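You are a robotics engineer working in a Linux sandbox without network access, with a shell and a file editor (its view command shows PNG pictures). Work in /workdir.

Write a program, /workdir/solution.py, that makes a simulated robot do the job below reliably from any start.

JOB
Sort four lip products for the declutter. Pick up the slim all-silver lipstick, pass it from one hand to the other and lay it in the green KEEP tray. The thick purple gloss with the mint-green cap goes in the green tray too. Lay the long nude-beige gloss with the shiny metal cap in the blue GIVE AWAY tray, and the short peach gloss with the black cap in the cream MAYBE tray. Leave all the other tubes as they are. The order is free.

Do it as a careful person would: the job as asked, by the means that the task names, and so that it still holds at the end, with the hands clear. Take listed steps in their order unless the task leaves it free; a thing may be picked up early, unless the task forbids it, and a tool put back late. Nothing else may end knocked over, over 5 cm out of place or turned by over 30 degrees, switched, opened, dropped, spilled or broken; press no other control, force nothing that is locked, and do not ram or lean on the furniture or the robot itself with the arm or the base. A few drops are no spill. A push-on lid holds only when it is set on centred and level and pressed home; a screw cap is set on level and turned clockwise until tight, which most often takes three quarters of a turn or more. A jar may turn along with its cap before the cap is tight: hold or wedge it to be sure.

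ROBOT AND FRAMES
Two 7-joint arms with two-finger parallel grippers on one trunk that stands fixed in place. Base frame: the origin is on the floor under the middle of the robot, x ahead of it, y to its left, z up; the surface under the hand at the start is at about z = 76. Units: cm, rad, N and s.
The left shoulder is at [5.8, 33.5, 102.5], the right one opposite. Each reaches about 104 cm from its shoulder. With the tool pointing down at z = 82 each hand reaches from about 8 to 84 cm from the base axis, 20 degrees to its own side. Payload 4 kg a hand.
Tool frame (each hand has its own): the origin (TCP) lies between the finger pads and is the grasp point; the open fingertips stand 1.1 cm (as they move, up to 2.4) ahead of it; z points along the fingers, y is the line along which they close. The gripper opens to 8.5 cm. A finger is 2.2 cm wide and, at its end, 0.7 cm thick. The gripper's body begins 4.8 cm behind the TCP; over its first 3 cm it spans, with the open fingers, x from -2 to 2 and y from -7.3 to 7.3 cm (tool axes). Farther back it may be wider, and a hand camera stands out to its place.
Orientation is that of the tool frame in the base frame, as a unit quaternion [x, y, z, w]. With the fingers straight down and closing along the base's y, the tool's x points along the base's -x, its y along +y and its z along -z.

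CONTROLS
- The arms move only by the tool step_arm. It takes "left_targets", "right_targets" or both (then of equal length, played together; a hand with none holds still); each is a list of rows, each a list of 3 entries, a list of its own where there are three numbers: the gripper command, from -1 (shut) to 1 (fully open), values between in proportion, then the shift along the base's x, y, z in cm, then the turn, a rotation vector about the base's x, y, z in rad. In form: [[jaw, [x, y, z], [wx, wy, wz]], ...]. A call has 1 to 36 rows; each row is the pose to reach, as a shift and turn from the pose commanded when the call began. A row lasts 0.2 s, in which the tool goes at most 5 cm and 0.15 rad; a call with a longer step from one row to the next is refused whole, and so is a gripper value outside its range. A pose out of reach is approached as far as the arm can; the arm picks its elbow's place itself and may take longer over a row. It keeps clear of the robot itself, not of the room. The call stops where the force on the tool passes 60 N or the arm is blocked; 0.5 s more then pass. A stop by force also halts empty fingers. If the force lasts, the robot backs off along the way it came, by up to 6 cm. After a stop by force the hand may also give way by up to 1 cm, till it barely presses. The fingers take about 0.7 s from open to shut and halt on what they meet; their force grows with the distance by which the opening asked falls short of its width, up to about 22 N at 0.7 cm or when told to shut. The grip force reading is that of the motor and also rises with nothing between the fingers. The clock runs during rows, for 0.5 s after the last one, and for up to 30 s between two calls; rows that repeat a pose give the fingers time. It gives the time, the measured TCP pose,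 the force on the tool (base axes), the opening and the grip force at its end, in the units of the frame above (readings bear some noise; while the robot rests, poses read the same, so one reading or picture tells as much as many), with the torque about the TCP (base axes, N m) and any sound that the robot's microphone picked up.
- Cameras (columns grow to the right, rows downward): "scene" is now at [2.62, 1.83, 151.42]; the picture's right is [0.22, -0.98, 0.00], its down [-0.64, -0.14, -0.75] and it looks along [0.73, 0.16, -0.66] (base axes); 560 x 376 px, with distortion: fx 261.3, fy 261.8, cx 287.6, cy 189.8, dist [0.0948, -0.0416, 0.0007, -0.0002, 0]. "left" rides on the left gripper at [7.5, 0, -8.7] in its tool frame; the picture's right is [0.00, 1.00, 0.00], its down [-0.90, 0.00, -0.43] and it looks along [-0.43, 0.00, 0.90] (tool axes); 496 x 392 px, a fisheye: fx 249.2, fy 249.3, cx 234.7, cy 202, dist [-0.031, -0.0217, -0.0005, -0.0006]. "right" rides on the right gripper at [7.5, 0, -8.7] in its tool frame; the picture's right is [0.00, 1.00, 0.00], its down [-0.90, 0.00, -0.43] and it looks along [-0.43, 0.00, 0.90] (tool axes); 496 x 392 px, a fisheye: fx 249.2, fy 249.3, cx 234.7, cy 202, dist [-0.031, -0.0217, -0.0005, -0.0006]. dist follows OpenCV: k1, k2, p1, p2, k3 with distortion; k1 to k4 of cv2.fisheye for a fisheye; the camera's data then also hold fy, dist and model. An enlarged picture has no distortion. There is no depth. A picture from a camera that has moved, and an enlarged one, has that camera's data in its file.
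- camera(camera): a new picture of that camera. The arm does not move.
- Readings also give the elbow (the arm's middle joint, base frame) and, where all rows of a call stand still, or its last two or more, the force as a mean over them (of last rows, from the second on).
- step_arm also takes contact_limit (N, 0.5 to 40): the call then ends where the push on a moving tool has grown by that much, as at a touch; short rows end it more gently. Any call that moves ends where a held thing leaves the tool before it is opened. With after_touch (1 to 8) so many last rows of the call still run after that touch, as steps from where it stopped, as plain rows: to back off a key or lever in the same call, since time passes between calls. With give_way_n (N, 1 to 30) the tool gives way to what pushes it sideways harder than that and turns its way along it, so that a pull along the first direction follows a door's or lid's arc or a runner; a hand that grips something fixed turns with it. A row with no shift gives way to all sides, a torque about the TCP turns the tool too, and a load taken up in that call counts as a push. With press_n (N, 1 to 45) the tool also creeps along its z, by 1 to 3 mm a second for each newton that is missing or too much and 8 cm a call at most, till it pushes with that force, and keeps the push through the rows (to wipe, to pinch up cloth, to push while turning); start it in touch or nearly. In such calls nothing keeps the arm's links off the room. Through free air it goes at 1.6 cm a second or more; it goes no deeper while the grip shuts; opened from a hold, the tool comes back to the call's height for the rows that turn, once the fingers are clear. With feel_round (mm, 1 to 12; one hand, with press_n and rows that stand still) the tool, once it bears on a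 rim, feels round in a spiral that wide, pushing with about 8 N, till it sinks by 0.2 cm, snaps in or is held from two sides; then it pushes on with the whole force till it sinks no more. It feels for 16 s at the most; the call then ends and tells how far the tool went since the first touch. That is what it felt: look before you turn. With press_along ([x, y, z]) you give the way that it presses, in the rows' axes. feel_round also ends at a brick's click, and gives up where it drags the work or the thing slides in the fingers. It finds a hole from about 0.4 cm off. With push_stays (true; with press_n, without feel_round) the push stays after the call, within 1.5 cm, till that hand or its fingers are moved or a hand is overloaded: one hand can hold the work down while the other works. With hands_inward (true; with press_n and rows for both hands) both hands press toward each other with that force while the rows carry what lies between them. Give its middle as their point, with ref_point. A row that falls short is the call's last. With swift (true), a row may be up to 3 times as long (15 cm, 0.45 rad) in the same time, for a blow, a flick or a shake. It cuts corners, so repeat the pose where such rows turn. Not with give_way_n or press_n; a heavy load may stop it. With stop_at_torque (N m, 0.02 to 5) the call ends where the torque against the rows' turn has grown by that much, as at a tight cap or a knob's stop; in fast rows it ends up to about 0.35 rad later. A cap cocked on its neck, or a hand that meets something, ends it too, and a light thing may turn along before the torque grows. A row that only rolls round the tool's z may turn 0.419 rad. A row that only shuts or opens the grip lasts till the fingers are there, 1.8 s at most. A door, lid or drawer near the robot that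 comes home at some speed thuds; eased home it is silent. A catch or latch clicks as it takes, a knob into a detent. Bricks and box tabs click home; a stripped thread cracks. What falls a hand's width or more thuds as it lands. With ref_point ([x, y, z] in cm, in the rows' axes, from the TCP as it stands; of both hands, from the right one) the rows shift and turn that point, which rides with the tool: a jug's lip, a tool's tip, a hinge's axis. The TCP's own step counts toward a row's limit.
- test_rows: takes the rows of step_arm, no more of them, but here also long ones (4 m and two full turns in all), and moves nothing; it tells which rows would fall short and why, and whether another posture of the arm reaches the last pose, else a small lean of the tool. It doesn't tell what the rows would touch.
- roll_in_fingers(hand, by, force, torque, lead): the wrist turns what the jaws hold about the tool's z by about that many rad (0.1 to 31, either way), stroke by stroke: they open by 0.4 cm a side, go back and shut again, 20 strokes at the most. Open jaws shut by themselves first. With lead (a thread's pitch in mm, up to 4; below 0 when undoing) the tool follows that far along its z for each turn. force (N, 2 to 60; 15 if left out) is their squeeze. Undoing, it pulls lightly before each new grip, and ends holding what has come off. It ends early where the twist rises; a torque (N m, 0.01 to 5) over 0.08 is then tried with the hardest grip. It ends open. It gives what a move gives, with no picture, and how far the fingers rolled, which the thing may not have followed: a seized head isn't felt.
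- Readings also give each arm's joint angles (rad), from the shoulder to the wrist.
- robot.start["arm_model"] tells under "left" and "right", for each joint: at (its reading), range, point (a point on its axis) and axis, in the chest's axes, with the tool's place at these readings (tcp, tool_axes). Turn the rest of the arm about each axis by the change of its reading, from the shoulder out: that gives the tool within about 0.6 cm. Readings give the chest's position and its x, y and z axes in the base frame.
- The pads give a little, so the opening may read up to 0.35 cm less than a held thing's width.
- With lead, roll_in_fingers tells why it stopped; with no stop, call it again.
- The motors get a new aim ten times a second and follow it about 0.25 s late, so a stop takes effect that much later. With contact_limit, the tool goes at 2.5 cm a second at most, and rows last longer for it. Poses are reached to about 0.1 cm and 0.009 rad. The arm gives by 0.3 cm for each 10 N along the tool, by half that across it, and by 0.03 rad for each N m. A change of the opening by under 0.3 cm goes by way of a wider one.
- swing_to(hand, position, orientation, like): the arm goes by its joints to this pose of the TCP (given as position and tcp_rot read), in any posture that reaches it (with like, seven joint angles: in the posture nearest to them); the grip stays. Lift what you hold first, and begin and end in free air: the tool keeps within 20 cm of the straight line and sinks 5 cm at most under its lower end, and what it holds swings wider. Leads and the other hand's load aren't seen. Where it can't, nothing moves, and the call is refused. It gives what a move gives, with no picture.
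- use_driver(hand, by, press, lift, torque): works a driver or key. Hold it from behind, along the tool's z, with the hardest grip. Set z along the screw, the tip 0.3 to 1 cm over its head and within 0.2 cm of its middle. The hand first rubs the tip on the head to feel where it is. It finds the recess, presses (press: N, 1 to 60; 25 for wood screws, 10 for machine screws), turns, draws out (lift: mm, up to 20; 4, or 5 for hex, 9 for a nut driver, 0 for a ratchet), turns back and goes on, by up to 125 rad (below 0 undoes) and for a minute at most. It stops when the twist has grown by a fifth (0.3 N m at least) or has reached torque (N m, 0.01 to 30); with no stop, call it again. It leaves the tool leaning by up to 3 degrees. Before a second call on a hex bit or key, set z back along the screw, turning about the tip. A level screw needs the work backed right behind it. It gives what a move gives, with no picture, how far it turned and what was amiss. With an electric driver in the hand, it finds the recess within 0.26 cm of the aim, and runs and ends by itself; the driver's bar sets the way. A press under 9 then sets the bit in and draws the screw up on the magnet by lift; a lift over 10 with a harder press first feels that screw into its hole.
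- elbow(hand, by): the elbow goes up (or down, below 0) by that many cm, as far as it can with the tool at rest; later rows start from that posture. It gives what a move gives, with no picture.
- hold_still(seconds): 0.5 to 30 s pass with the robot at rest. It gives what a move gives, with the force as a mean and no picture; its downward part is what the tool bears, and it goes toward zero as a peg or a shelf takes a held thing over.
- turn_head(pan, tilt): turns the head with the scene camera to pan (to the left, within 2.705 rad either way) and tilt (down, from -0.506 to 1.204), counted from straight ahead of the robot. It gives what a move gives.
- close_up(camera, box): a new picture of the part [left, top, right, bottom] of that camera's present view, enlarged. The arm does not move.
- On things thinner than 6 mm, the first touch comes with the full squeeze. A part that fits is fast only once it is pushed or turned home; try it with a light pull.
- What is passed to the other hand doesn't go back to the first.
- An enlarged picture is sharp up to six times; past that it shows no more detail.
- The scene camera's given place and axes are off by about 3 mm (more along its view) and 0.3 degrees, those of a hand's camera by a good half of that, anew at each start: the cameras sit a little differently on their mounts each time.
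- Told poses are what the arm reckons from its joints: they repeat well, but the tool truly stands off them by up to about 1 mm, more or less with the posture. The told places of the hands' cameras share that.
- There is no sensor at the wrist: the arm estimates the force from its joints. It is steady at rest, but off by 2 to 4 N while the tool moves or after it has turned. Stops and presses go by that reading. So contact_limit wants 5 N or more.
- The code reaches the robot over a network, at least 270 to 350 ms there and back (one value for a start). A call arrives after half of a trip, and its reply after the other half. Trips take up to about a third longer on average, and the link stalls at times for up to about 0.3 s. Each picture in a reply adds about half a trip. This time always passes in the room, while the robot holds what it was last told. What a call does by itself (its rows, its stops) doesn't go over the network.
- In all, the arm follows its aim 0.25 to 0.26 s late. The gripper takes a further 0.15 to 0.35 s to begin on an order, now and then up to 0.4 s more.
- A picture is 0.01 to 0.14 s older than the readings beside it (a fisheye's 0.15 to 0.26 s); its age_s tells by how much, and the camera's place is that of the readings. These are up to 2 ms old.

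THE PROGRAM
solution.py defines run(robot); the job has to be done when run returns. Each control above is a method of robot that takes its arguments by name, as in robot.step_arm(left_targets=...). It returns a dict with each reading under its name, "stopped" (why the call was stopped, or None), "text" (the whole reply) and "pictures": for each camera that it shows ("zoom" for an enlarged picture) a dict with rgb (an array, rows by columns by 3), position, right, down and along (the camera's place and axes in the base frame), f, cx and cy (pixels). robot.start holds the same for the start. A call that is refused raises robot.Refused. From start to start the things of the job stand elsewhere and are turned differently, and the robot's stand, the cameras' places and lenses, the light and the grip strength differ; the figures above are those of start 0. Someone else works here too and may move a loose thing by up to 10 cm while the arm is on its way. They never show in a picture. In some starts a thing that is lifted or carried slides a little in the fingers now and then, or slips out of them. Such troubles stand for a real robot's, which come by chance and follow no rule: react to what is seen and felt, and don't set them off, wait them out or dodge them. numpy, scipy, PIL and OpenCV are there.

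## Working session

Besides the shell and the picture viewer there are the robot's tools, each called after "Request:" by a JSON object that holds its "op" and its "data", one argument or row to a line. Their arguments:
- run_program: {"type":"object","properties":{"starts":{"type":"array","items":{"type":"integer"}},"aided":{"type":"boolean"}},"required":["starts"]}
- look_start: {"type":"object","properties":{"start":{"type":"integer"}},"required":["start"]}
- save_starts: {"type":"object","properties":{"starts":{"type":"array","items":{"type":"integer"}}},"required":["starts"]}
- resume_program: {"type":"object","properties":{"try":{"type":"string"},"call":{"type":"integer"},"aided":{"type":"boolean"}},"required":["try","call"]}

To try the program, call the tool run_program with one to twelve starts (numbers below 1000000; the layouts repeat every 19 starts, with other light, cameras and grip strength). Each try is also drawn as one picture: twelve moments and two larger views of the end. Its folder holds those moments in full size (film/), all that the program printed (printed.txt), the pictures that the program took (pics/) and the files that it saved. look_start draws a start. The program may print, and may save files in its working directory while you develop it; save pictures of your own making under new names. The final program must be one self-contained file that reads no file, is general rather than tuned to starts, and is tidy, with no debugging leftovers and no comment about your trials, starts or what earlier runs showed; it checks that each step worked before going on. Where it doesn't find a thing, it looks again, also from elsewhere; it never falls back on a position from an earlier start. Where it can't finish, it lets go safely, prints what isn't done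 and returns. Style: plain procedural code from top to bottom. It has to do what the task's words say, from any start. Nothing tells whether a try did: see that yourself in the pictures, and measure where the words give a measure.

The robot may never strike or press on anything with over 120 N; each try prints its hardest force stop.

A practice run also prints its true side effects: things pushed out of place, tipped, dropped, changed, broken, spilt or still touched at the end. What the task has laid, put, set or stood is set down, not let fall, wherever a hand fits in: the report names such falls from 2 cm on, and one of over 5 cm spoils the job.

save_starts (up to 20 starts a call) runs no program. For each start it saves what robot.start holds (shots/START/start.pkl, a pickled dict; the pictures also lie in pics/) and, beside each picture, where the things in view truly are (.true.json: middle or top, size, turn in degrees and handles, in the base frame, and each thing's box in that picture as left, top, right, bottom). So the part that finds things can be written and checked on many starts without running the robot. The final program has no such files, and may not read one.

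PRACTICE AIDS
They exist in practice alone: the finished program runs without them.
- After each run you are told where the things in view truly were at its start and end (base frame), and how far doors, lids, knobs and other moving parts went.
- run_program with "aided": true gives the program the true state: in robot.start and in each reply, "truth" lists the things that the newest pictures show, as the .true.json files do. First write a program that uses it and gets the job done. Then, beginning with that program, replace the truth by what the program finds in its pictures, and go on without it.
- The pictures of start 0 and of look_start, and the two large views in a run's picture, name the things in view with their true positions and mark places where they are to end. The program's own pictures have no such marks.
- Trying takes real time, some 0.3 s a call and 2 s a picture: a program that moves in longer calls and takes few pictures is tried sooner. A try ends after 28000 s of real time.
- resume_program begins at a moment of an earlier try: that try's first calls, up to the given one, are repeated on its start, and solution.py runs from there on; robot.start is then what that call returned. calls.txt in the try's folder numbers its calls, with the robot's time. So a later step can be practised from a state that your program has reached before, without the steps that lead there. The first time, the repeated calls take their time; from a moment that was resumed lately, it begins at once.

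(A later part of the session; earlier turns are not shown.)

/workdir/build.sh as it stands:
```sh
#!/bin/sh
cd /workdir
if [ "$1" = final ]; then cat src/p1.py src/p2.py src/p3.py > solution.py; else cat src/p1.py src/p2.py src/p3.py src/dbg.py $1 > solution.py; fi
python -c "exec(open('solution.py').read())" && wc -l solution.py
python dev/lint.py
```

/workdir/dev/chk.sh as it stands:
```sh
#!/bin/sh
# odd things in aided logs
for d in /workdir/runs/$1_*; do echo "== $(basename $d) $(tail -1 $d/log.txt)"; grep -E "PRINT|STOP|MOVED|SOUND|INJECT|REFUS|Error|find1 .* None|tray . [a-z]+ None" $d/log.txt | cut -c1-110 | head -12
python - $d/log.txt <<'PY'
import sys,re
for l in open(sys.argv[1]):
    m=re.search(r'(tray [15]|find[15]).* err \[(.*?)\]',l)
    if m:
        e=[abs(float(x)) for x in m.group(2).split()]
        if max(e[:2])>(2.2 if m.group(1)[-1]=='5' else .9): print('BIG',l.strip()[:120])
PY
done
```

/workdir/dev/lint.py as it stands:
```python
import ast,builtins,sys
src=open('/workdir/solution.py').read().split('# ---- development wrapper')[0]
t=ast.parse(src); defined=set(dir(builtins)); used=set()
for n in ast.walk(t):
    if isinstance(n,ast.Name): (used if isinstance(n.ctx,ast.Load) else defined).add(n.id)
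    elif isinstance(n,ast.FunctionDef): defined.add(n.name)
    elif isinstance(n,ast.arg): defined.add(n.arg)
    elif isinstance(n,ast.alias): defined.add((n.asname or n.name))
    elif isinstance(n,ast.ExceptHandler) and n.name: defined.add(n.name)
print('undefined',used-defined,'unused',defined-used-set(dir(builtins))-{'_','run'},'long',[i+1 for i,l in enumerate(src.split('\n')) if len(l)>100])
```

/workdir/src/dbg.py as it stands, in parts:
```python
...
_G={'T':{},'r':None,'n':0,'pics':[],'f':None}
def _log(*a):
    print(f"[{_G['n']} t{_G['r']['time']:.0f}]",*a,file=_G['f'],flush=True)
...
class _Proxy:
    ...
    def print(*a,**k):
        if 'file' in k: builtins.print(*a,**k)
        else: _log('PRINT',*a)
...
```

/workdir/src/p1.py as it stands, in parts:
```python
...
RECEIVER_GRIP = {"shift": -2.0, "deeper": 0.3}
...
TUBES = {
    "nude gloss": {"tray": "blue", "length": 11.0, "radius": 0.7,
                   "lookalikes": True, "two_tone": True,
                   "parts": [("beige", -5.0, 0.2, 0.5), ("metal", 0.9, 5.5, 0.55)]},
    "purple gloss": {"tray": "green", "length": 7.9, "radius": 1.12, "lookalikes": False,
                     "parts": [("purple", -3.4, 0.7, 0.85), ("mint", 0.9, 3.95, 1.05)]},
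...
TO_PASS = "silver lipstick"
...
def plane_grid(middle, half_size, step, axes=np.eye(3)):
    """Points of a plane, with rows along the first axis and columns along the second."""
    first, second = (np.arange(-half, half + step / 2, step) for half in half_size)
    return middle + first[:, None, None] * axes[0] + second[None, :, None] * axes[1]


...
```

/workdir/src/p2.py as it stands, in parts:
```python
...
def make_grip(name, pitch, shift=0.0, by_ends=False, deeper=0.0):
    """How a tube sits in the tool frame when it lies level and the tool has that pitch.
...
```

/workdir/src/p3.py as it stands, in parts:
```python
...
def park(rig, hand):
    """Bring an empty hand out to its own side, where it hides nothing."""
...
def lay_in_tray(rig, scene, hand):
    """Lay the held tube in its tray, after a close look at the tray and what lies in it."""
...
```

Request:
{"op": "run_program", "data": {
  "starts": [300022,10010,300006],
  "aided": true
}}

```text
start 300022: the program ran to its end; ended at 296 s after 116 calls; force stops 0; side effects: none; picture: runs/027_start300022/film.png
truly, at the start (base frame, cm): slim cherry lipstick middle [62.0, -4.6, 76.6], turned -22.0 degrees; keep tray top [78.0, 26.3, 76.4], turned 93.0 degrees; orchid shimmer lip gloss middle [67.5, -17.1, 77.1], turned -14.0 degrees; nude lip gloss middle [52.9, -16.5, 76.7], turned -174.0 degrees; give away tray top [84.0, -20.8, 76.4], turned -86.0 degrees; peach mini lip gloss middle [59.0, 16.3, 76.7], turned -39.0 degrees; maybe tray top [81.8, -0.4, 76.4], turned 180.0 degrees; nude lip gloss wand middle [53.1, -18.4, 76.7], turned -174.0 degrees; makeup brush middle [56.0, -44.0, 77.6], turned -10.0 degrees; clear lip gloss wand middle [60.3, -17.1, 76.7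], turned 176.0 degrees; coral lip gloss middle [61.7, -18.2, 76.7], turned -4.0 degrees; clear lip gloss middle [60.4, -15.2, 76.7], turned 176.0 degrees; coral lip gloss wand middle [61.9, -16.4, 76.7], turned -4.0 degrees; spray button middle [80.0, -44.0, 89.2], slid to -0.0 (shut 0.0, open 0.6); glass of water middle [50.0, -55.0, 80.6], turned -90.0 degrees; orchid shimmer lip gloss wand middle [67.9, -15.7, 77.1], turned -14.0 degrees
truly, at the end (base frame, cm): slim cherry lipstick middle [76.0, 28.1, 77.0], turned 132.0 degrees; keep tray top [78.0, 26.3, 76.4], turned 93.0 degrees; orchid shimmer lip gloss middle [77.3, 22.9, 77.5], turned -53.0 degrees; nude lip gloss middle [84.5, -19.7, 77.1], turned 150.0 degrees; give away tray top [84.0, -20.8, 76.4], turned -86.0 degrees; peach mini lip gloss middle [79.0, -1.9, 77.1], turned -48.0 degrees; maybe tray top [81.8, -0.4, 76.4], turned 180.0 degrees; glass of water middle [50.0, -55.0, 80.6], turned -90.0 degrees; makeup brush middle [56.0, -44.0, 77.6], turned -10.0 degrees; swatch tile middle [58.0, 45.5, 76.3], turned -87.0 degrees; clear lip gloss wand middle [60.3, -17.1, 76.7], turned 176.0 degrees; coral lip gloss middle [61.7, -18.2, 76.7], turned -4.0 degrees; pink mini lip gloss wand middle [60.9, 16.3, 76.6], turned -39.0 degrees; digital scale tare button middle [57.0, -71.4, 77.9], slid to -0.0 (shut 0.0, open 0.2); pink mini lip gloss middle [60.1, 15.3, 76.6], turned -39.0 degrees; cotton pad middle [60.3, 68.6, 76.3], its own corners [[57.1, 74.0, 76.3], [55.4, 65.8, 76.3], [63.5, 63.2, 76.3], [65.2, 71.6, 76.3]], 100% lying open
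truly, parts that move: spray button slides from 0 (shut) to 6 (open) mm: -0 at the start, -0 to -0 on the way, -0 at the end; pocket mirror lid turns from 0 (shut) to 125 (open) degrees: -0 at the start, -0 to -0 on the way, -0 at the end; digital scale tare button slides from 0 (shut) to 2 (open) mm: -0 at the start, -0 to -0 on the way, -0 at the end; lip palette lid turns from 0 (shut) to 125 (open) degrees: -0 at the start, -0 to -0 on the way, -0 at the end

start 10010: the program ran to its end; ended at 325 s after 127 calls; force stops 0; side effects: none; picture: runs/027_start10010/film.png
truly, at the start (base frame, cm): slim cherry lipstick middle [62.0, -4.6, 76.6], turned -22.0 degrees; keep tray top [78.7, 26.4, 76.4], turned -13.0 degrees; orchid shimmer lip gloss middle [67.5, -17.1, 77.1], turned -14.0 degrees; nude lip gloss middle [52.9, -16.5, 76.7], turned -174.0 degrees; give away tray top [81.8, -23.3, 76.4], turned -147.0 degrees; peach mini lip gloss middle [59.0, 16.3, 76.7], turned -39.0 degrees; maybe tray top [79.2, -0.2, 76.4], turned -16.0 degrees; nude lip gloss wand middle [53.1, -18.4, 76.7], turned -174.0 degrees; pink mini lip gloss middle [60.1, 15.3, 76.6], turned -39.0 degrees; peach mini lip gloss wand middle [60.0, 17.5, 76.7], turned -39.0 degrees; pink mini lip gloss wand middle [60.9, 16.3, 76.6], turned -39.0 degrees; dusty rose lip gloss middle [61.9, 15.3, 76.7], turned -40.0 degrees; plum lip gloss middle [62.7, 13.9, 76.7], turned -40.0 degrees; clear lip gloss wand middle [60.3, -17.1, 76.7], turned 176.0 degrees; dusty rose lip gloss wand middle [63.0, 16.6, 76.7], turned -40.0 degrees; pearl lip oil middle [63.6, 10.8, 76.9], turned -40.0 degrees
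truly, at the end (base frame, cm): slim cherry lipstick middle [83.4, 27.0, 77.0], turned -54.0 degrees; keep tray top [78.7, 26.4, 76.4], turned -13.0 degrees; orchid shimmer lip gloss middle [75.1, 26.2, 77.5], turned -48.0 degrees; nude lip gloss middle [83.2, -23.1, 77.1], turned 102.0 degrees; give away tray top [81.8, -23.3, 76.4], turned -147.0 degrees; peach mini lip gloss middle [75.7, -1.0, 77.1], turned -60.0 degrees; maybe tray top [79.2, -0.2, 76.4], turned -16.0 degrees; glass of water middle [50.0, -55.0, 80.6], turned -90.0 degrees; makeup brush middle [56.0, -44.0, 77.6], turned -10.0 degrees; swatch tile middle [58.0, 45.5, 76.3], turned -87.0 degrees; clear lip gloss wand middle [60.3, -17.1, 76.7], turned 176.0 degrees; coral lip gloss middle [61.7, -18.2, 76.7], turned -4.0 degrees; pink mini lip gloss wand middle [60.9, 16.3, 76.6], turned -39.0 degrees; spray button middle [80.0, -44.0, 89.2], slid to -0.0 (shut 0.0, open 0.6); digital scale tare button middle [57.0, -71.4, 77.9], slid to -0.0 (shut 0.0, open 0.2); pink mini lip gloss middle [60.1, 15.3, 76.6], turned -39.0 degrees
truly, parts that move: spray button slides from 0 (shut) to 6 (open) mm: -0 at the start, -0 to -0 on the way, -0 at the end; pocket mirror lid turns from 0 (shut) to 125 (open) degrees: -0 at the start, -0 to -0 on the way, -0 at the end; digital scale tare button slides from 0 (shut) to 2 (open) mm: -0 at the start, -0 to -0 on the way, -0 at the end; lip palette lid turns from 0 (shut) to 125 (open) degrees: -0 at the start, -0 to -0 on the way, -0 at the end

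start 300006: the program ran to its end; ended at 332 s after 136 calls; force stops 0; side effects: none; picture: runs/027_start300006/film.png
truly, at the start (base frame, cm): slim cherry lipstick middle [62.0, -4.6, 76.6], turned -22.0 degrees; keep tray top [87.1, 22.9, 76.4], turned -163.0 degrees; orchid shimmer lip gloss middle [67.5, -17.1, 77.1], turned -14.0 degrees; nude lip gloss middle [52.9, -16.5, 76.7], turned -174.0 degrees; give away tray top [73.1, -31.7, 76.4], turned -93.0 degrees; peach mini lip gloss middle [59.0, 16.3, 76.7], turned -39.0 degrees; maybe tray top [83.2, 0.4, 76.4], turned -153.0 degrees; nude lip gloss wand middle [53.1, -18.4, 76.7], turned -174.0 degrees; clear lip gloss wand middle [60.3, -17.1, 76.7], turned 176.0 degrees; coral lip gloss middle [61.7, -18.2, 76.7], turned -4.0 degrees; makeup brush middle [56.0, -44.0, 77.6], turned -10.0 degrees; clear lip gloss middle [60.4, -15.2, 76.7], turned 176.0 degrees; coral lip gloss wand middle [61.9, -16.4, 76.7], turned -4.0 degrees; give away tray middle [73.1, -31.7, 77.4], turned -93.0 degrees; orchid shimmer lip gloss wand middle [67.9, -15.7, 77.1], turned -14.0 degrees; spray button middle [80.0, -44.0, 89.2], slid to -0.0 (shut 0.0, open 0.6)
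truly, at the end (base frame, cm): slim cherry lipstick middle [87.9, 25.1, 77.0], turned 60.0 degrees; keep tray top [87.1, 22.9, 76.4], turned -163.0 degrees; orchid shimmer lip gloss middle [85.4, 21.5, 77.5], turned 60.0 degrees; nude lip gloss middle [73.6, -30.3, 77.1], turned 156.0 degrees; give away tray top [73.1, -31.7, 76.4], turned -93.0 degrees; peach mini lip gloss middle [81.2, -1.9, 77.1], turned -30.0 degrees; maybe tray top [83.2, 0.4, 76.4], turned -153.0 degrees; glass of water middle [50.0, -55.0, 80.6], turned -90.0 degrees; makeup brush middle [56.0, -44.0, 77.6], turned -10.0 degrees; swatch tile middle [58.0, 45.5, 76.3], turned -87.0 degrees; clear lip gloss wand middle [60.3, -17.1, 76.7], turned 176.0 degrees; nude lip gloss wand middle [72.9, -32.1, 77.1], turned 156.0 degrees; coral lip gloss middle [61.7, -18.2, 76.7], turned -4.0 degrees; pink mini lip gloss wand middle [60.9, 16.3, 76.6], turned -39.0 degrees; digital scale tare button middle [57.0, -71.4, 77.9], slid to -0.0 (shut 0.0, open 0.2); pink mini lip gloss middle [60.1, 15.3, 76.6], turned -39.0 degrees
truly, parts that move: spray button slides from 0 (shut) to 6 (open) mm: -0 at the start, -0 to -0 on the way, -0 at the end; lip palette lid turns from 0 (shut) to 125 (open) degrees: -0 at the start, -0 to -0 on the way, -0 at the end; digital scale tare button slides from 0 (shut) to 2 (open) mm: -0 at the start, -0 to -0 on the way, -0 at the end
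```

```bash
cd /workdir/dev && cat > sag.sh <<'E'
#!/bin/sh
cd /workdir/runs; grep -H " lift \|INHAND\|MEASURE" $1_*/log.txt | sed 's/\/log.txt//;s/^..._start//' | awk '/ lift / || (/MEASURE/ && ($NF>4 || $NF<-4)) || (/INHAND/ && ($(NF-2)>6 || $(NF-2)<-6))' | cut -c1-150
E
chmod +x sag.sh; ./chk.sh 027 | cut -c1-170; ./sag.sh 027
```

```text
== 027_start10010 [127 t322] END real 234 cpu 61
[40 t103] PRINT A step failed: the right hand has not got the purple gloss.
== 027_start300006 [136 t330] END real 242 cpu 61
== 027_start300022 [116 t293] END real 210 cpu 48
10010:[16 t44] lift nude gloss 0000000000000000011222211 step 3.5
10010:[89 t236] lift silver lipstick 0000000000000000000012333323333210 step 3.7
300006:[97 t241] lift silver lipstick 00000000000000000000000001233333333333321 step 3.7
300022:[77 t203] lift silver lipstick 000000000000000000000000000123333210 step 3.7
```

```bash
cd /workdir && grep -E '^\[(3[3-9]|4[0-9]|5[0-3]) ' runs/027_start10010/log.txt | cut -c1-170; cat > src/resume.py <<'E'

def _run(robot):
    rig = {"robot": robot, "reading": robot.start, "held": {}, "opening": {'left':0.14,'right':2.84}}
    T=lambda x,y,a:{'at':np.array([x,y,76.]),'angle':np.radians(a)}
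    scene = {"tubes": {'purple gloss':dict(at=np.array([78.2,23.5,77.5]),angle=np.radians(37),name='purple gloss')}, "trays": {'green':T(78,26.3,93),'cream':T(81.8,-.4,0),'blue':T(84,-20.8,-86)}, "done": {'purple gloss'}, "passed": True, "receiver": 'left',
             "surveyed": None, "sightings": {name: [] for name in TUBES}, "failed": []}
    g=plane_grid(np.array([70,0,76.7]),(40,50),.25)
    scene['clutter']={'distance':np.linalg.norm(g-[62,14,76.7],axis=2)-5.5,'corner':g[0,0],'step':.25,'eye':np.array([2,0,150.])}
    grip=make_grip(TO_PASS,np.radians(10),**RECEIVER_GRIP); rig['held']['left']=dict(grip,next='tray')
    try: lay_in_tray(rig,scene,'left')
    except RuntimeError as e: print(e)
    park(rig,'left')
E
./build.sh src/resume.py
```

```text
[33 t89] find1 purple gloss [ 67.7  -15.83  77.12] 76 s0.91 err [0.15 0.12] 0 z77.1 tilt90
[33 t89] grasp right c3.7 p45 ends0 mid[-0.39  0.    1.71] ax[0.71 0.   0.71] tray 4.6
[38 t99] jaw right 1.14 w 2.32 F 33.6 [0.6, -0.2, -0.7] [ 67.47 -16.78  78.57]
[39 t101] INHAND right purple gloss [-2.14  0.55  2.17] dtilt 1 w 1.16
[40 t103] jaw right 4.24 w 4.28 F 0.1 [0.4, 0.5, -1.6] [ 67.45 -16.82  81.98]
[40 t103] PRINT A step failed: the right hand has not got the purple gloss.
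[47 t110] find5 purple gloss [ 69.07 -15.24  77.12] 66 s0.89 err [0.88 0.16] 3 z77.1 tilt90
[47 t110] grasp right c3.9 p45 ends0 mid[-0.39  0.    1.71] ax[0.71 0.   0.71] tray 3.6
[49 t128] find1 purple gloss [ 68.82 -15.94  77.12] 63 s0.93 err [0.14 0.06] 0 z77.1 tilt90
[49 t128] grasp right c4.0 p45 ends0 mid[-0.39  0.    1.71] ax[0.71 0.   0.71] tray 3.6
1261 solution.py
undefined set() unused set() long []
```

Request:
{"op": "resume_program", "data": {
  "try": "026_start300022",
  "call": 91,
  "aided": true
}}

```text
start 300022: the program ran to its end; ended at 262 s after 4 calls; force stops 0; side effects: none; picture: runs/028_start300022/film.png
truly, at the start (base frame, cm): slim cherry lipstick middle [62.0, -4.6, 76.6], turned -22.0 degrees; keep tray top [78.0, 26.3, 76.4], turned 93.0 degrees; orchid shimmer lip gloss middle [67.5, -17.1, 77.1], turned -14.0 degrees; nude lip gloss middle [52.9, -16.5, 76.7], turned -174.0 degrees; give away tray top [84.0, -20.8, 76.4], turned -86.0 degrees; peach mini lip gloss middle [59.0, 16.3, 76.7], turned -39.0 degrees; maybe tray top [81.8, -0.4, 76.4], turned 180.0 degrees; nude lip gloss wand middle [53.1, -18.4, 76.7], turned -174.0 degrees; makeup brush middle [56.0, -44.0, 77.6], turned -10.0 degrees; clear lip gloss wand middle [60.3, -17.1, 76.7], turned 176.0 degrees; coral lip gloss middle [61.7, -18.2, 76.7], turned -4.0 degrees; clear lip gloss middle [60.4, -15.2, 76.7], turned 176.0 degrees; coral lip gloss wand middle [61.9, -16.4, 76.7], turned -4.0 degrees; spray button middle [80.0, -44.0, 89.2], slid to -0.0 (shut 0.0, open 0.6); glass of water middle [50.0, -55.0, 80.6], turned -90.0 degrees; orchid shimmer lip gloss wand middle [67.9, -15.7, 77.1], turned -14.0 degrees
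truly, at the end (base frame, cm): slim cherry lipstick middle [52.3, 26.7, 76.6], turned -173.0 degrees; keep tray top [78.0, 26.3, 76.4], turned 93.0 degrees; orchid shimmer lip gloss middle [77.1, 22.9, 77.5], turned -53.0 degrees; nude lip gloss middle [84.6, -19.7, 77.1], turned 150.0 degrees; give away tray top [84.0, -20.8, 76.4], turned -86.0 degrees; peach mini lip gloss middle [59.0, 16.3, 76.7], turned -39.0 degrees; maybe tray top [81.8, -0.4, 76.4], turned 180.0 degrees; glass of water middle [50.0, -55.0, 80.6], turned -90.0 degrees; makeup brush middle [56.0, -44.0, 77.6], turned -10.0 degrees; swatch tile middle [58.0, 45.5, 76.3], turned -87.0 degrees; slim cherry lipstick cap middle [52.9, 21.9, 76.6], turned -173.0 degrees; clear lip gloss wand middle [60.3, -17.1, 76.7], turned 176.0 degrees; peach mini lip gloss wand middle [60.0, 17.5, 76.7], turned -39.0 degrees; coral lip gloss middle [61.7, -18.2, 76.7], turned -4.0 degrees; pink mini lip gloss wand middle [60.9, 16.3, 76.6], turned -39.0 degrees; spray button middle [80.0, -44.0, 89.2], slid to -0.0 (shut 0.0, open 0.6)
truly, parts that move: spray button slides from 0 (shut) to 6 (open) mm: -0 at the start, -0 to -0 on the way, -0 at the end; pocket mirror lid turns from 0 (shut) to 125 (open) degrees: -0 at the start, -0 to -0 on the way, -0 at the end; digital scale tare button slides from 0 (shut) to 2 (open) mm: -0 at the start, -0 to -0 on the way, -0 at the end; lip palette lid turns from 0 (shut) to 125 (open) degrees: -0 at the start, -0 to -0 on the way, -0 at the end
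```

```bash
cd /workdir && cat runs/028*/log.txt | cut -c1-170
```

```text
[0 t247] place left c1.5 [76.11 28.05 79.1  42.   10.    0.  ]
[0 t247] via left [47.69 -0.01] [49.9  26.02] [76.11 28.05]
[0 t247] lift silver lipstick 00000000000000001233321000000123333210 step 3.6
[1 t254] STOPPED step_arm stopped in row 27 (left hand): the held thing left the tool; the commanded pose is now the measured one
[1 t254] SOUND heard: thud
[1 t254] INHAND left silver lipstick [-1.06  2.14  4.35] dtilt -0 w 0.0
[1 t254] move off left [-26.14  -2.44  -0.06  -0.38  -0.    -0.01] goal [76.11 28.05 82.92  0.73  0.17  0.  ] [0.511, 0.552, 0.401, 1.984, -0.26, 0.504, -0.318]
[2 t255] jaw left 3.24 w 3.27 F 0.0 [-0.1, 1.7, -0.7] [49.96 25.59 82.85]
[2 t255] PRINT the left hand has not got the silver lipstick
[4 t262] END real 8 cpu 1
```

```bash
cd /workdir && grep -l "SOUND" runs/0*/log.txt | tr '\n' ' '; cat > src/inject3.py <<'E'

_rg=receiving_grip; _po=pass_over
def receiving_grip(scene,given):
    g=_G['nominal']=_rg(scene,given)
    t=make_grip(TO_PASS,g['pitch']+np.radians(35),**RECEIVER_GRIP)
    return dict(t,axis=t['axis']*np.sign(g['axis'][0]),next='tray')
def pass_over(rig,scene,giver):
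    h=_po(rig,scene,giver); rig['held'][h]=_G['nominal']; _log('PRINT sag injected'); return h
del TUBES['nude gloss'],TUBES['peach gloss']
E
./build.sh src/inject3.py
```

```text
runs/009_start11/log.txt runs/013_start3810/log.txt runs/016_start3802/log.txt runs/016_start3813/log.txt runs/017_start3813/log.txt runs/018_start3807/log.txt runs/028_start300022/log.txt 1258 solution.py
undefined set() unused set() long []
```

Request:
{"op": "run_program", "data": {
  "starts": [300022,300094,300006,57000],
  "aided": true
}}

```text
start 300022: the program ran to its end; ended at 188 s after 70 calls; force stops 0; side effects: none; picture: runs/029_start300022/film.png
truly, at the start (base frame, cm): slim cherry lipstick middle [62.0, -4.6, 76.6], turned -22.0 degrees; keep tray top [78.0, 26.3, 76.4], turned 93.0 degrees; orchid shimmer lip gloss middle [67.5, -17.1, 77.1], turned -14.0 degrees; nude lip gloss middle [52.9, -16.5, 76.7], turned -174.0 degrees; give away tray top [84.0, -20.8, 76.4], turned -86.0 degrees; peach mini lip gloss middle [59.0, 16.3, 76.7], turned -39.0 degrees; maybe tray top [81.8, -0.4, 76.4], turned 180.0 degrees; nude lip gloss wand middle [53.1, -18.4, 76.7], turned -174.0 degrees; makeup brush middle [56.0, -44.0, 77.6], turned -10.0 degrees; clear lip gloss wand middle [60.3, -17.1, 76.7], turned 176.0 degrees; coral lip gloss middle [61.7, -18.2, 76.7], turned -4.0 degrees; clear lip gloss middle [60.4, -15.2, 76.7], turned 176.0 degrees; coral lip gloss wand middle [61.9, -16.4, 76.7], turned -4.0 degrees; spray button middle [80.0, -44.0, 89.2], slid to -0.0 (shut 0.0, open 0.6); glass of water middle [50.0, -55.0, 80.6], turned -90.0 degrees; orchid shimmer lip gloss wand middle [67.9, -15.7, 77.1], turned -14.0 degrees
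truly, at the end (base frame, cm): slim cherry lipstick middle [75.4, 27.7, 77.0], turned 131.0 degrees; keep tray top [78.0, 26.3, 76.4], turned 93.0 degrees; orchid shimmer lip gloss middle [77.1, 22.8, 77.5], turned -54.0 degrees; nude lip gloss middle [52.9, -16.5, 76.7], turned -174.0 degrees; give away tray top [84.0, -20.8, 76.4], turned -86.0 degrees; peach mini lip gloss middle [59.0, 16.3, 76.7], turned -39.0 degrees; maybe tray top [81.8, -0.4, 76.4], turned 180.0 degrees; glass of water middle [50.0, -55.0, 80.6], turned -90.0 degrees; makeup brush middle [56.0, -44.0, 77.6], turned -10.0 degrees; swatch tile middle [58.0, 45.5, 76.3], turned -87.0 degrees; nude lip gloss wand middle [53.1, -18.4, 76.7], turned -174.0 degrees; clear lip gloss wand middle [60.3, -17.1, 76.7], turned 176.0 degrees; peach mini lip gloss wand middle [60.0, 17.5, 76.7], turned -39.0 degrees; coral lip gloss middle [61.7, -18.2, 76.7], turned -4.0 degrees; pink mini lip gloss wand middle [60.9, 16.3, 76.6], turned -39.0 degrees; digital scale tare button middle [57.0, -71.4, 77.9], slid to -0.0 (shut 0.0, open 0.2)
truly, parts that move: spray button slides from 0 (shut) to 6 (open) mm: -0 at the start, -0 to -0 on the way, -0 at the end; digital scale tare button slides from 0 (shut) to 2 (open) mm: -0 at the start, -0 to -0 on the way, -0 at the end; lip palette lid turns from 0 (shut) to 125 (open) degrees: -0 at the start, -0 to -0 on the way, -0 at the end

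start 300094: the program ran to its end; ended at 164 s after 64 calls; force stops 0; side effects: none; picture: runs/029_start300094/film.png
truly, at the start (base frame, cm): slim cherry lipstick middle [62.0, -4.6, 76.6], turned -22.0 degrees; keep tray top [80.1, 15.9, 76.4], turned 84.0 degrees; orchid shimmer lip gloss middle [67.5, -17.1, 77.1], turned -14.0 degrees; nude lip gloss middle [52.9, -16.5, 76.7], turned -174.0 degrees; give away tray top [81.7, -23.0, 76.4], turned -143.0 degrees; peach mini lip gloss middle [59.0, 16.3, 76.7], turned -39.0 degrees; maybe tray top [77.3, -1.8, 76.4], turned -171.0 degrees; nude lip gloss wand middle [53.1, -18.4, 76.7], turned -174.0 degrees; clear lip gloss wand middle [60.3, -17.1, 76.7], turned 176.0 degrees; pink mini lip gloss middle [60.1, 15.4, 76.6], turned -39.0 degrees; coral lip gloss middle [61.7, -18.2, 76.7], turned -4.0 degrees; dusty rose lip gloss middle [61.9, 15.3, 76.7], turned -40.0 degrees; peach mini lip gloss wand middle [60.0, 17.5, 76.7], turned -39.0 degrees; plum lip gloss middle [62.7, 13.9, 76.7], turned -40.0 degrees; pink mini lip gloss wand middle [60.9, 16.3, 76.6], turned -39.0 degrees; pearl lip oil middle [63.6, 10.8, 76.9], turned -40.0 degrees
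truly, at the end (base frame, cm): slim cherry lipstick middle [78.2, 17.8, 77.0], turned 125.0 degrees; keep tray top [80.1, 15.9, 76.4], turned 84.0 degrees; orchid shimmer lip gloss middle [78.8, 12.7, 77.5], turned -66.0 degrees; nude lip gloss middle [52.9, -16.5, 76.7], turned -174.0 degrees; give away tray top [81.7, -23.0, 76.4], turned -143.0 degrees; peach mini lip gloss middle [59.0, 16.3, 76.7], turned -39.0 degrees; maybe tray top [77.3, -1.8, 76.4], turned -171.0 degrees; glass of water middle [50.0, -55.0, 80.6], turned -90.0 degrees; makeup brush middle [56.0, -44.0, 77.6], turned -10.0 degrees; swatch tile middle [58.0, 45.5, 76.3], turned -87.0 degrees; nude lip gloss wand middle [53.1, -18.4, 76.7], turned -174.0 degrees; clear lip gloss wand middle [60.3, -17.1, 76.7], turned 176.0 degrees; peach mini lip gloss wand middle [60.0, 17.5, 76.7], turned -39.0 degrees; coral lip gloss middle [61.7, -18.2, 76.7], turned -4.0 degrees; pink mini lip gloss wand middle [60.9, 16.3, 76.6], turned -39.0 degrees; spray button middle [80.0, -44.0, 89.2], slid to -0.0 (shut 0.0, open 0.6)
truly, parts that move: spray button slides from 0 (shut) to 6 (open) mm: -0 at the start, -0 to -0 on the way, -0 at the end

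start 300006: the program ran to its end; ended at 362 s after 138 calls; force stops 0; side effects: tray keep was pushed out of place; picture: runs/029_start300006/film.png
truly, at the start (base frame, cm): slim cherry lipstick middle [62.0, -4.6, 76.6], turned -22.0 degrees; keep tray top [87.1, 22.9, 76.4], turned -163.0 degrees; orchid shimmer lip gloss middle [67.5, -17.1, 77.1], turned -14.0 degrees; nude lip gloss middle [52.9, -16.5, 76.7], turned -174.0 degrees; give away tray top [73.1, -31.7, 76.4], turned -93.0 degrees; peach mini lip gloss middle [59.0, 16.3, 76.7], turned -39.0 degrees; maybe tray top [83.2, 0.4, 76.4], turned -153.0 degrees; nude lip gloss wand middle [53.1, -18.4, 76.7], turned -174.0 degrees; clear lip gloss wand middle [60.3, -17.1, 76.7], turned 176.0 degrees; coral lip gloss middle [61.7, -18.2, 76.7], turned -4.0 degrees; makeup brush middle [56.0, -44.0, 77.6], turned -10.0 degrees; clear lip gloss middle [60.4, -15.2, 76.7], turned 176.0 degrees; coral lip gloss wand middle [61.9, -16.4, 76.7], turned -4.0 degrees; give away tray middle [73.1, -31.7, 77.4], turned -93.0 degrees; orchid shimmer lip gloss wand middle [67.9, -15.7, 77.1], turned -14.0 degrees; spray button middle [80.0, -44.0, 89.2], slid to -0.0 (shut 0.0, open 0.6)
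truly, at the end (base frame, cm): slim cherry lipstick middle [89.9, 30.5, 77.0], turned 89.0 degrees; keep tray top [85.8, 28.4, 76.4], turned -153.0 degrees; orchid shimmer lip gloss middle [84.4, 26.7, 77.5], turned 70.0 degrees; nude lip gloss middle [52.9, -16.5, 76.7], turned -174.0 degrees; give away tray top [73.1, -31.7, 76.4], turned -93.0 degrees; peach mini lip gloss middle [59.0, 16.3, 76.7], turned -39.0 degrees; maybe tray top [83.2, 0.4, 76.4], turned -153.0 degrees; glass of water middle [50.0, -55.0, 80.6], turned -90.0 degrees; makeup brush middle [56.0, -44.0, 77.6], turned -10.0 degrees; swatch tile middle [58.0, 45.5, 76.3], turned -87.0 degrees; nude lip gloss wand middle [53.1, -18.4, 76.7], turned -174.0 degrees; clear lip gloss wand middle [60.3, -17.1, 76.7], turned 176.0 degrees; peach mini lip gloss wand middle [60.0, 17.5, 76.7], turned -39.0 degrees; coral lip gloss middle [61.7, -18.2, 76.7], turned -4.0 degrees; pink mini lip gloss wand middle [60.9, 16.3, 76.6], turned -39.0 degrees; digital scale tare button middle [57.0, -71.4, 77.9], slid to -0.0 (shut 0.0, open 0.2)
truly, parts that move: spray button slides from 0 (shut) to 6 (open) mm: -0 at the start, -0 to -0 on the way, -0 at the end; lip palette lid turns from 0 (shut) to 125 (open) degrees: -0 at the start, -0 to -0 on the way, -0 at the end; digital scale tare button slides from 0 (shut) to 2 (open) mm: -0 at the start, -0 to -0 on the way, -0 at the end

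start 57000: the program ran to its end; ended at 174 s after 64 calls; force stops 0; side effects: none; picture: runs/029_start57000/film.png
truly, at the start (base frame, cm): slim cherry lipstick middle [62.0, 0.4, 76.6], turned -22.0 degrees; keep tray top [77.0, 17.4, 76.4], turned 83.0 degrees; orchid shimmer lip gloss middle [67.5, -12.1, 77.1], turned -14.0 degrees; nude lip gloss middle [52.9, -11.5, 76.7], turned -174.0 degrees; give away tray top [81.1, -20.9, 76.4], turned -115.0 degrees; peach mini lip gloss middle [59.0, 21.3, 76.7], turned -39.0 degrees; maybe tray top [82.2, -2.0, 76.4], turned 7.0 degrees; nude lip gloss wand middle [53.1, -13.4, 76.7], turned -174.0 degrees; clear lip gloss wand middle [60.3, -12.1, 76.7], turned 176.0 degrees; coral lip gloss middle [61.7, -13.2, 76.7], turned -4.0 degrees; clear lip gloss middle [60.4, -10.2, 76.7], turned 176.0 degrees; coral lip gloss wand middle [61.9, -11.3, 76.7], turned -4.0 degrees; pink mini lip gloss middle [60.1, 20.4, 76.6], turned -39.0 degrees; peach mini lip gloss wand middle [60.0, 22.5, 76.7], turned -39.0 degrees; pink mini lip gloss wand middle [60.9, 21.3, 76.6], turned -39.0 degrees; dusty rose lip gloss middle [61.9, 20.3, 76.7], turned -40.0 degrees
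truly, at the end (base frame, cm): slim cherry lipstick middle [74.7, 15.5, 77.0], turned -132.0 degrees; keep tray top [77.0, 17.4, 76.4], turned 83.0 degrees; orchid shimmer lip gloss middle [78.4, 19.5, 77.5], turned 90.0 degrees; nude lip gloss middle [52.9, -11.5, 76.7], turned -174.0 degrees; give away tray top [81.1, -20.9, 76.4], turned -115.0 degrees; peach mini lip gloss middle [59.0, 21.3, 76.7], turned -39.0 degrees; maybe tray top [82.2, -2.0, 76.4], turned 7.0 degrees; glass of water middle [50.0, -50.0, 80.6], turned -90.0 degrees; makeup brush middle [56.0, -39.0, 77.6], turned -10.0 degrees; swatch tile middle [58.0, 50.5, 76.3], turned -87.0 degrees; peach mini lip gloss wand middle [60.0, 22.5, 76.7], turned -39.0 degrees; digital scale tare button middle [57.0, -66.4, 77.9], slid to -0.0 (shut 0.0, open 0.2); pink mini lip gloss wand middle [60.9, 21.3, 76.6], turned -39.0 degrees; pink mini lip gloss middle [60.1, 20.4, 76.6], turned -39.0 degrees; nude lip gloss wand middle [53.1, -13.4, 76.7], turned -174.0 degrees; dusty rose lip gloss wand middle [63.0, 21.6, 76.7], turned -40.0 degrees
truly, parts that move: digital scale tare button slides from 0 (shut) to 2 (open) mm: -0 at the start, -0 to -0 on the way, -0 at the end
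```

```bash
cd /workdir/dev && ./chk.sh 029 | cut -c1-170; ./sag.sh 029
```

```text
== 029_start300006 [138 t360] END real 261 cpu 65
[71 t189] PRINT A step failed: the free end of the silver lipstick is not to be seen.
[74 t197] STOPPED step_arm stopped in row 4 (right hand): the force on the tool changed by as much as was aske
[103 t278] PRINT sag injected
[105 t290] MOVED keep tray [87.1, 22.9, 76.4] [85.8, 28.4, 76.4] -163.0 -153.0
[105 t290] PRINT A step failed: the left hand stopped short.
[107 t299] STOPPED step_arm stopped in row 11 (left hand): the force on the tool changed by as much as was ask
[115 t309] tray 5 green None {'name': 'keep tray', 'top': [85.8, 28.4, 76.4], 'size': [15.6, 10.0], 'yaw': -15
== 029_start300022 [70 t185] END real 133 cpu 29
[54 t156] PRINT sag injected
== 029_start300094 [64 t161] END real 124 cpu 28
[49 t135] PRINT sag injected
== 029_start57000 [64 t171] END real 131 cpu 30
[49 t144] PRINT sag injected
300006:[68 t181] MEASURE [-1.3   0.   -0.52] -10
300006:[69 t188] INHAND right silver lipstick [1.04 0.78 0.28] dtilt 8 w 1.26
300006:[94 t255] MEASURE [-1.38  0.   -0.36] -6
300006:[103 t278] lift silver lipstick 0000000000000000000000000012333332101233332 step 3.8
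300006:[105 t290] INHAND left silver lipstick [-2.17  0.92  2.35] dtilt -67 w 1.26
300006:[105 t290] lift silver lipstick 00123333333333210000000000 step 3.7
300022:[54 t156] lift silver lipstick 0000000000000000000000000000123333210 step 3.7
300022:[56 t166] INHAND left silver lipstick [-2.5  -1.9   0.79] dtilt 34 w 1.16
300022:[57 t166] lift silver lipstick 33332 step 3.1
300094:[49 t135] lift silver lipstick 00000000000000000000001233333210 step 3.6
300094:[50 t143] INHAND left silver lipstick [-2.85  1.99  0.67] dtilt 35 w 1.17
57000:[49 t144] lift silver lipstick 0000000000000000000012333321 step 3.2
57000:[50 t151] INHAND left silver lipstick [-1.71  1.98  1.47] dtilt 36 w 1.15
```

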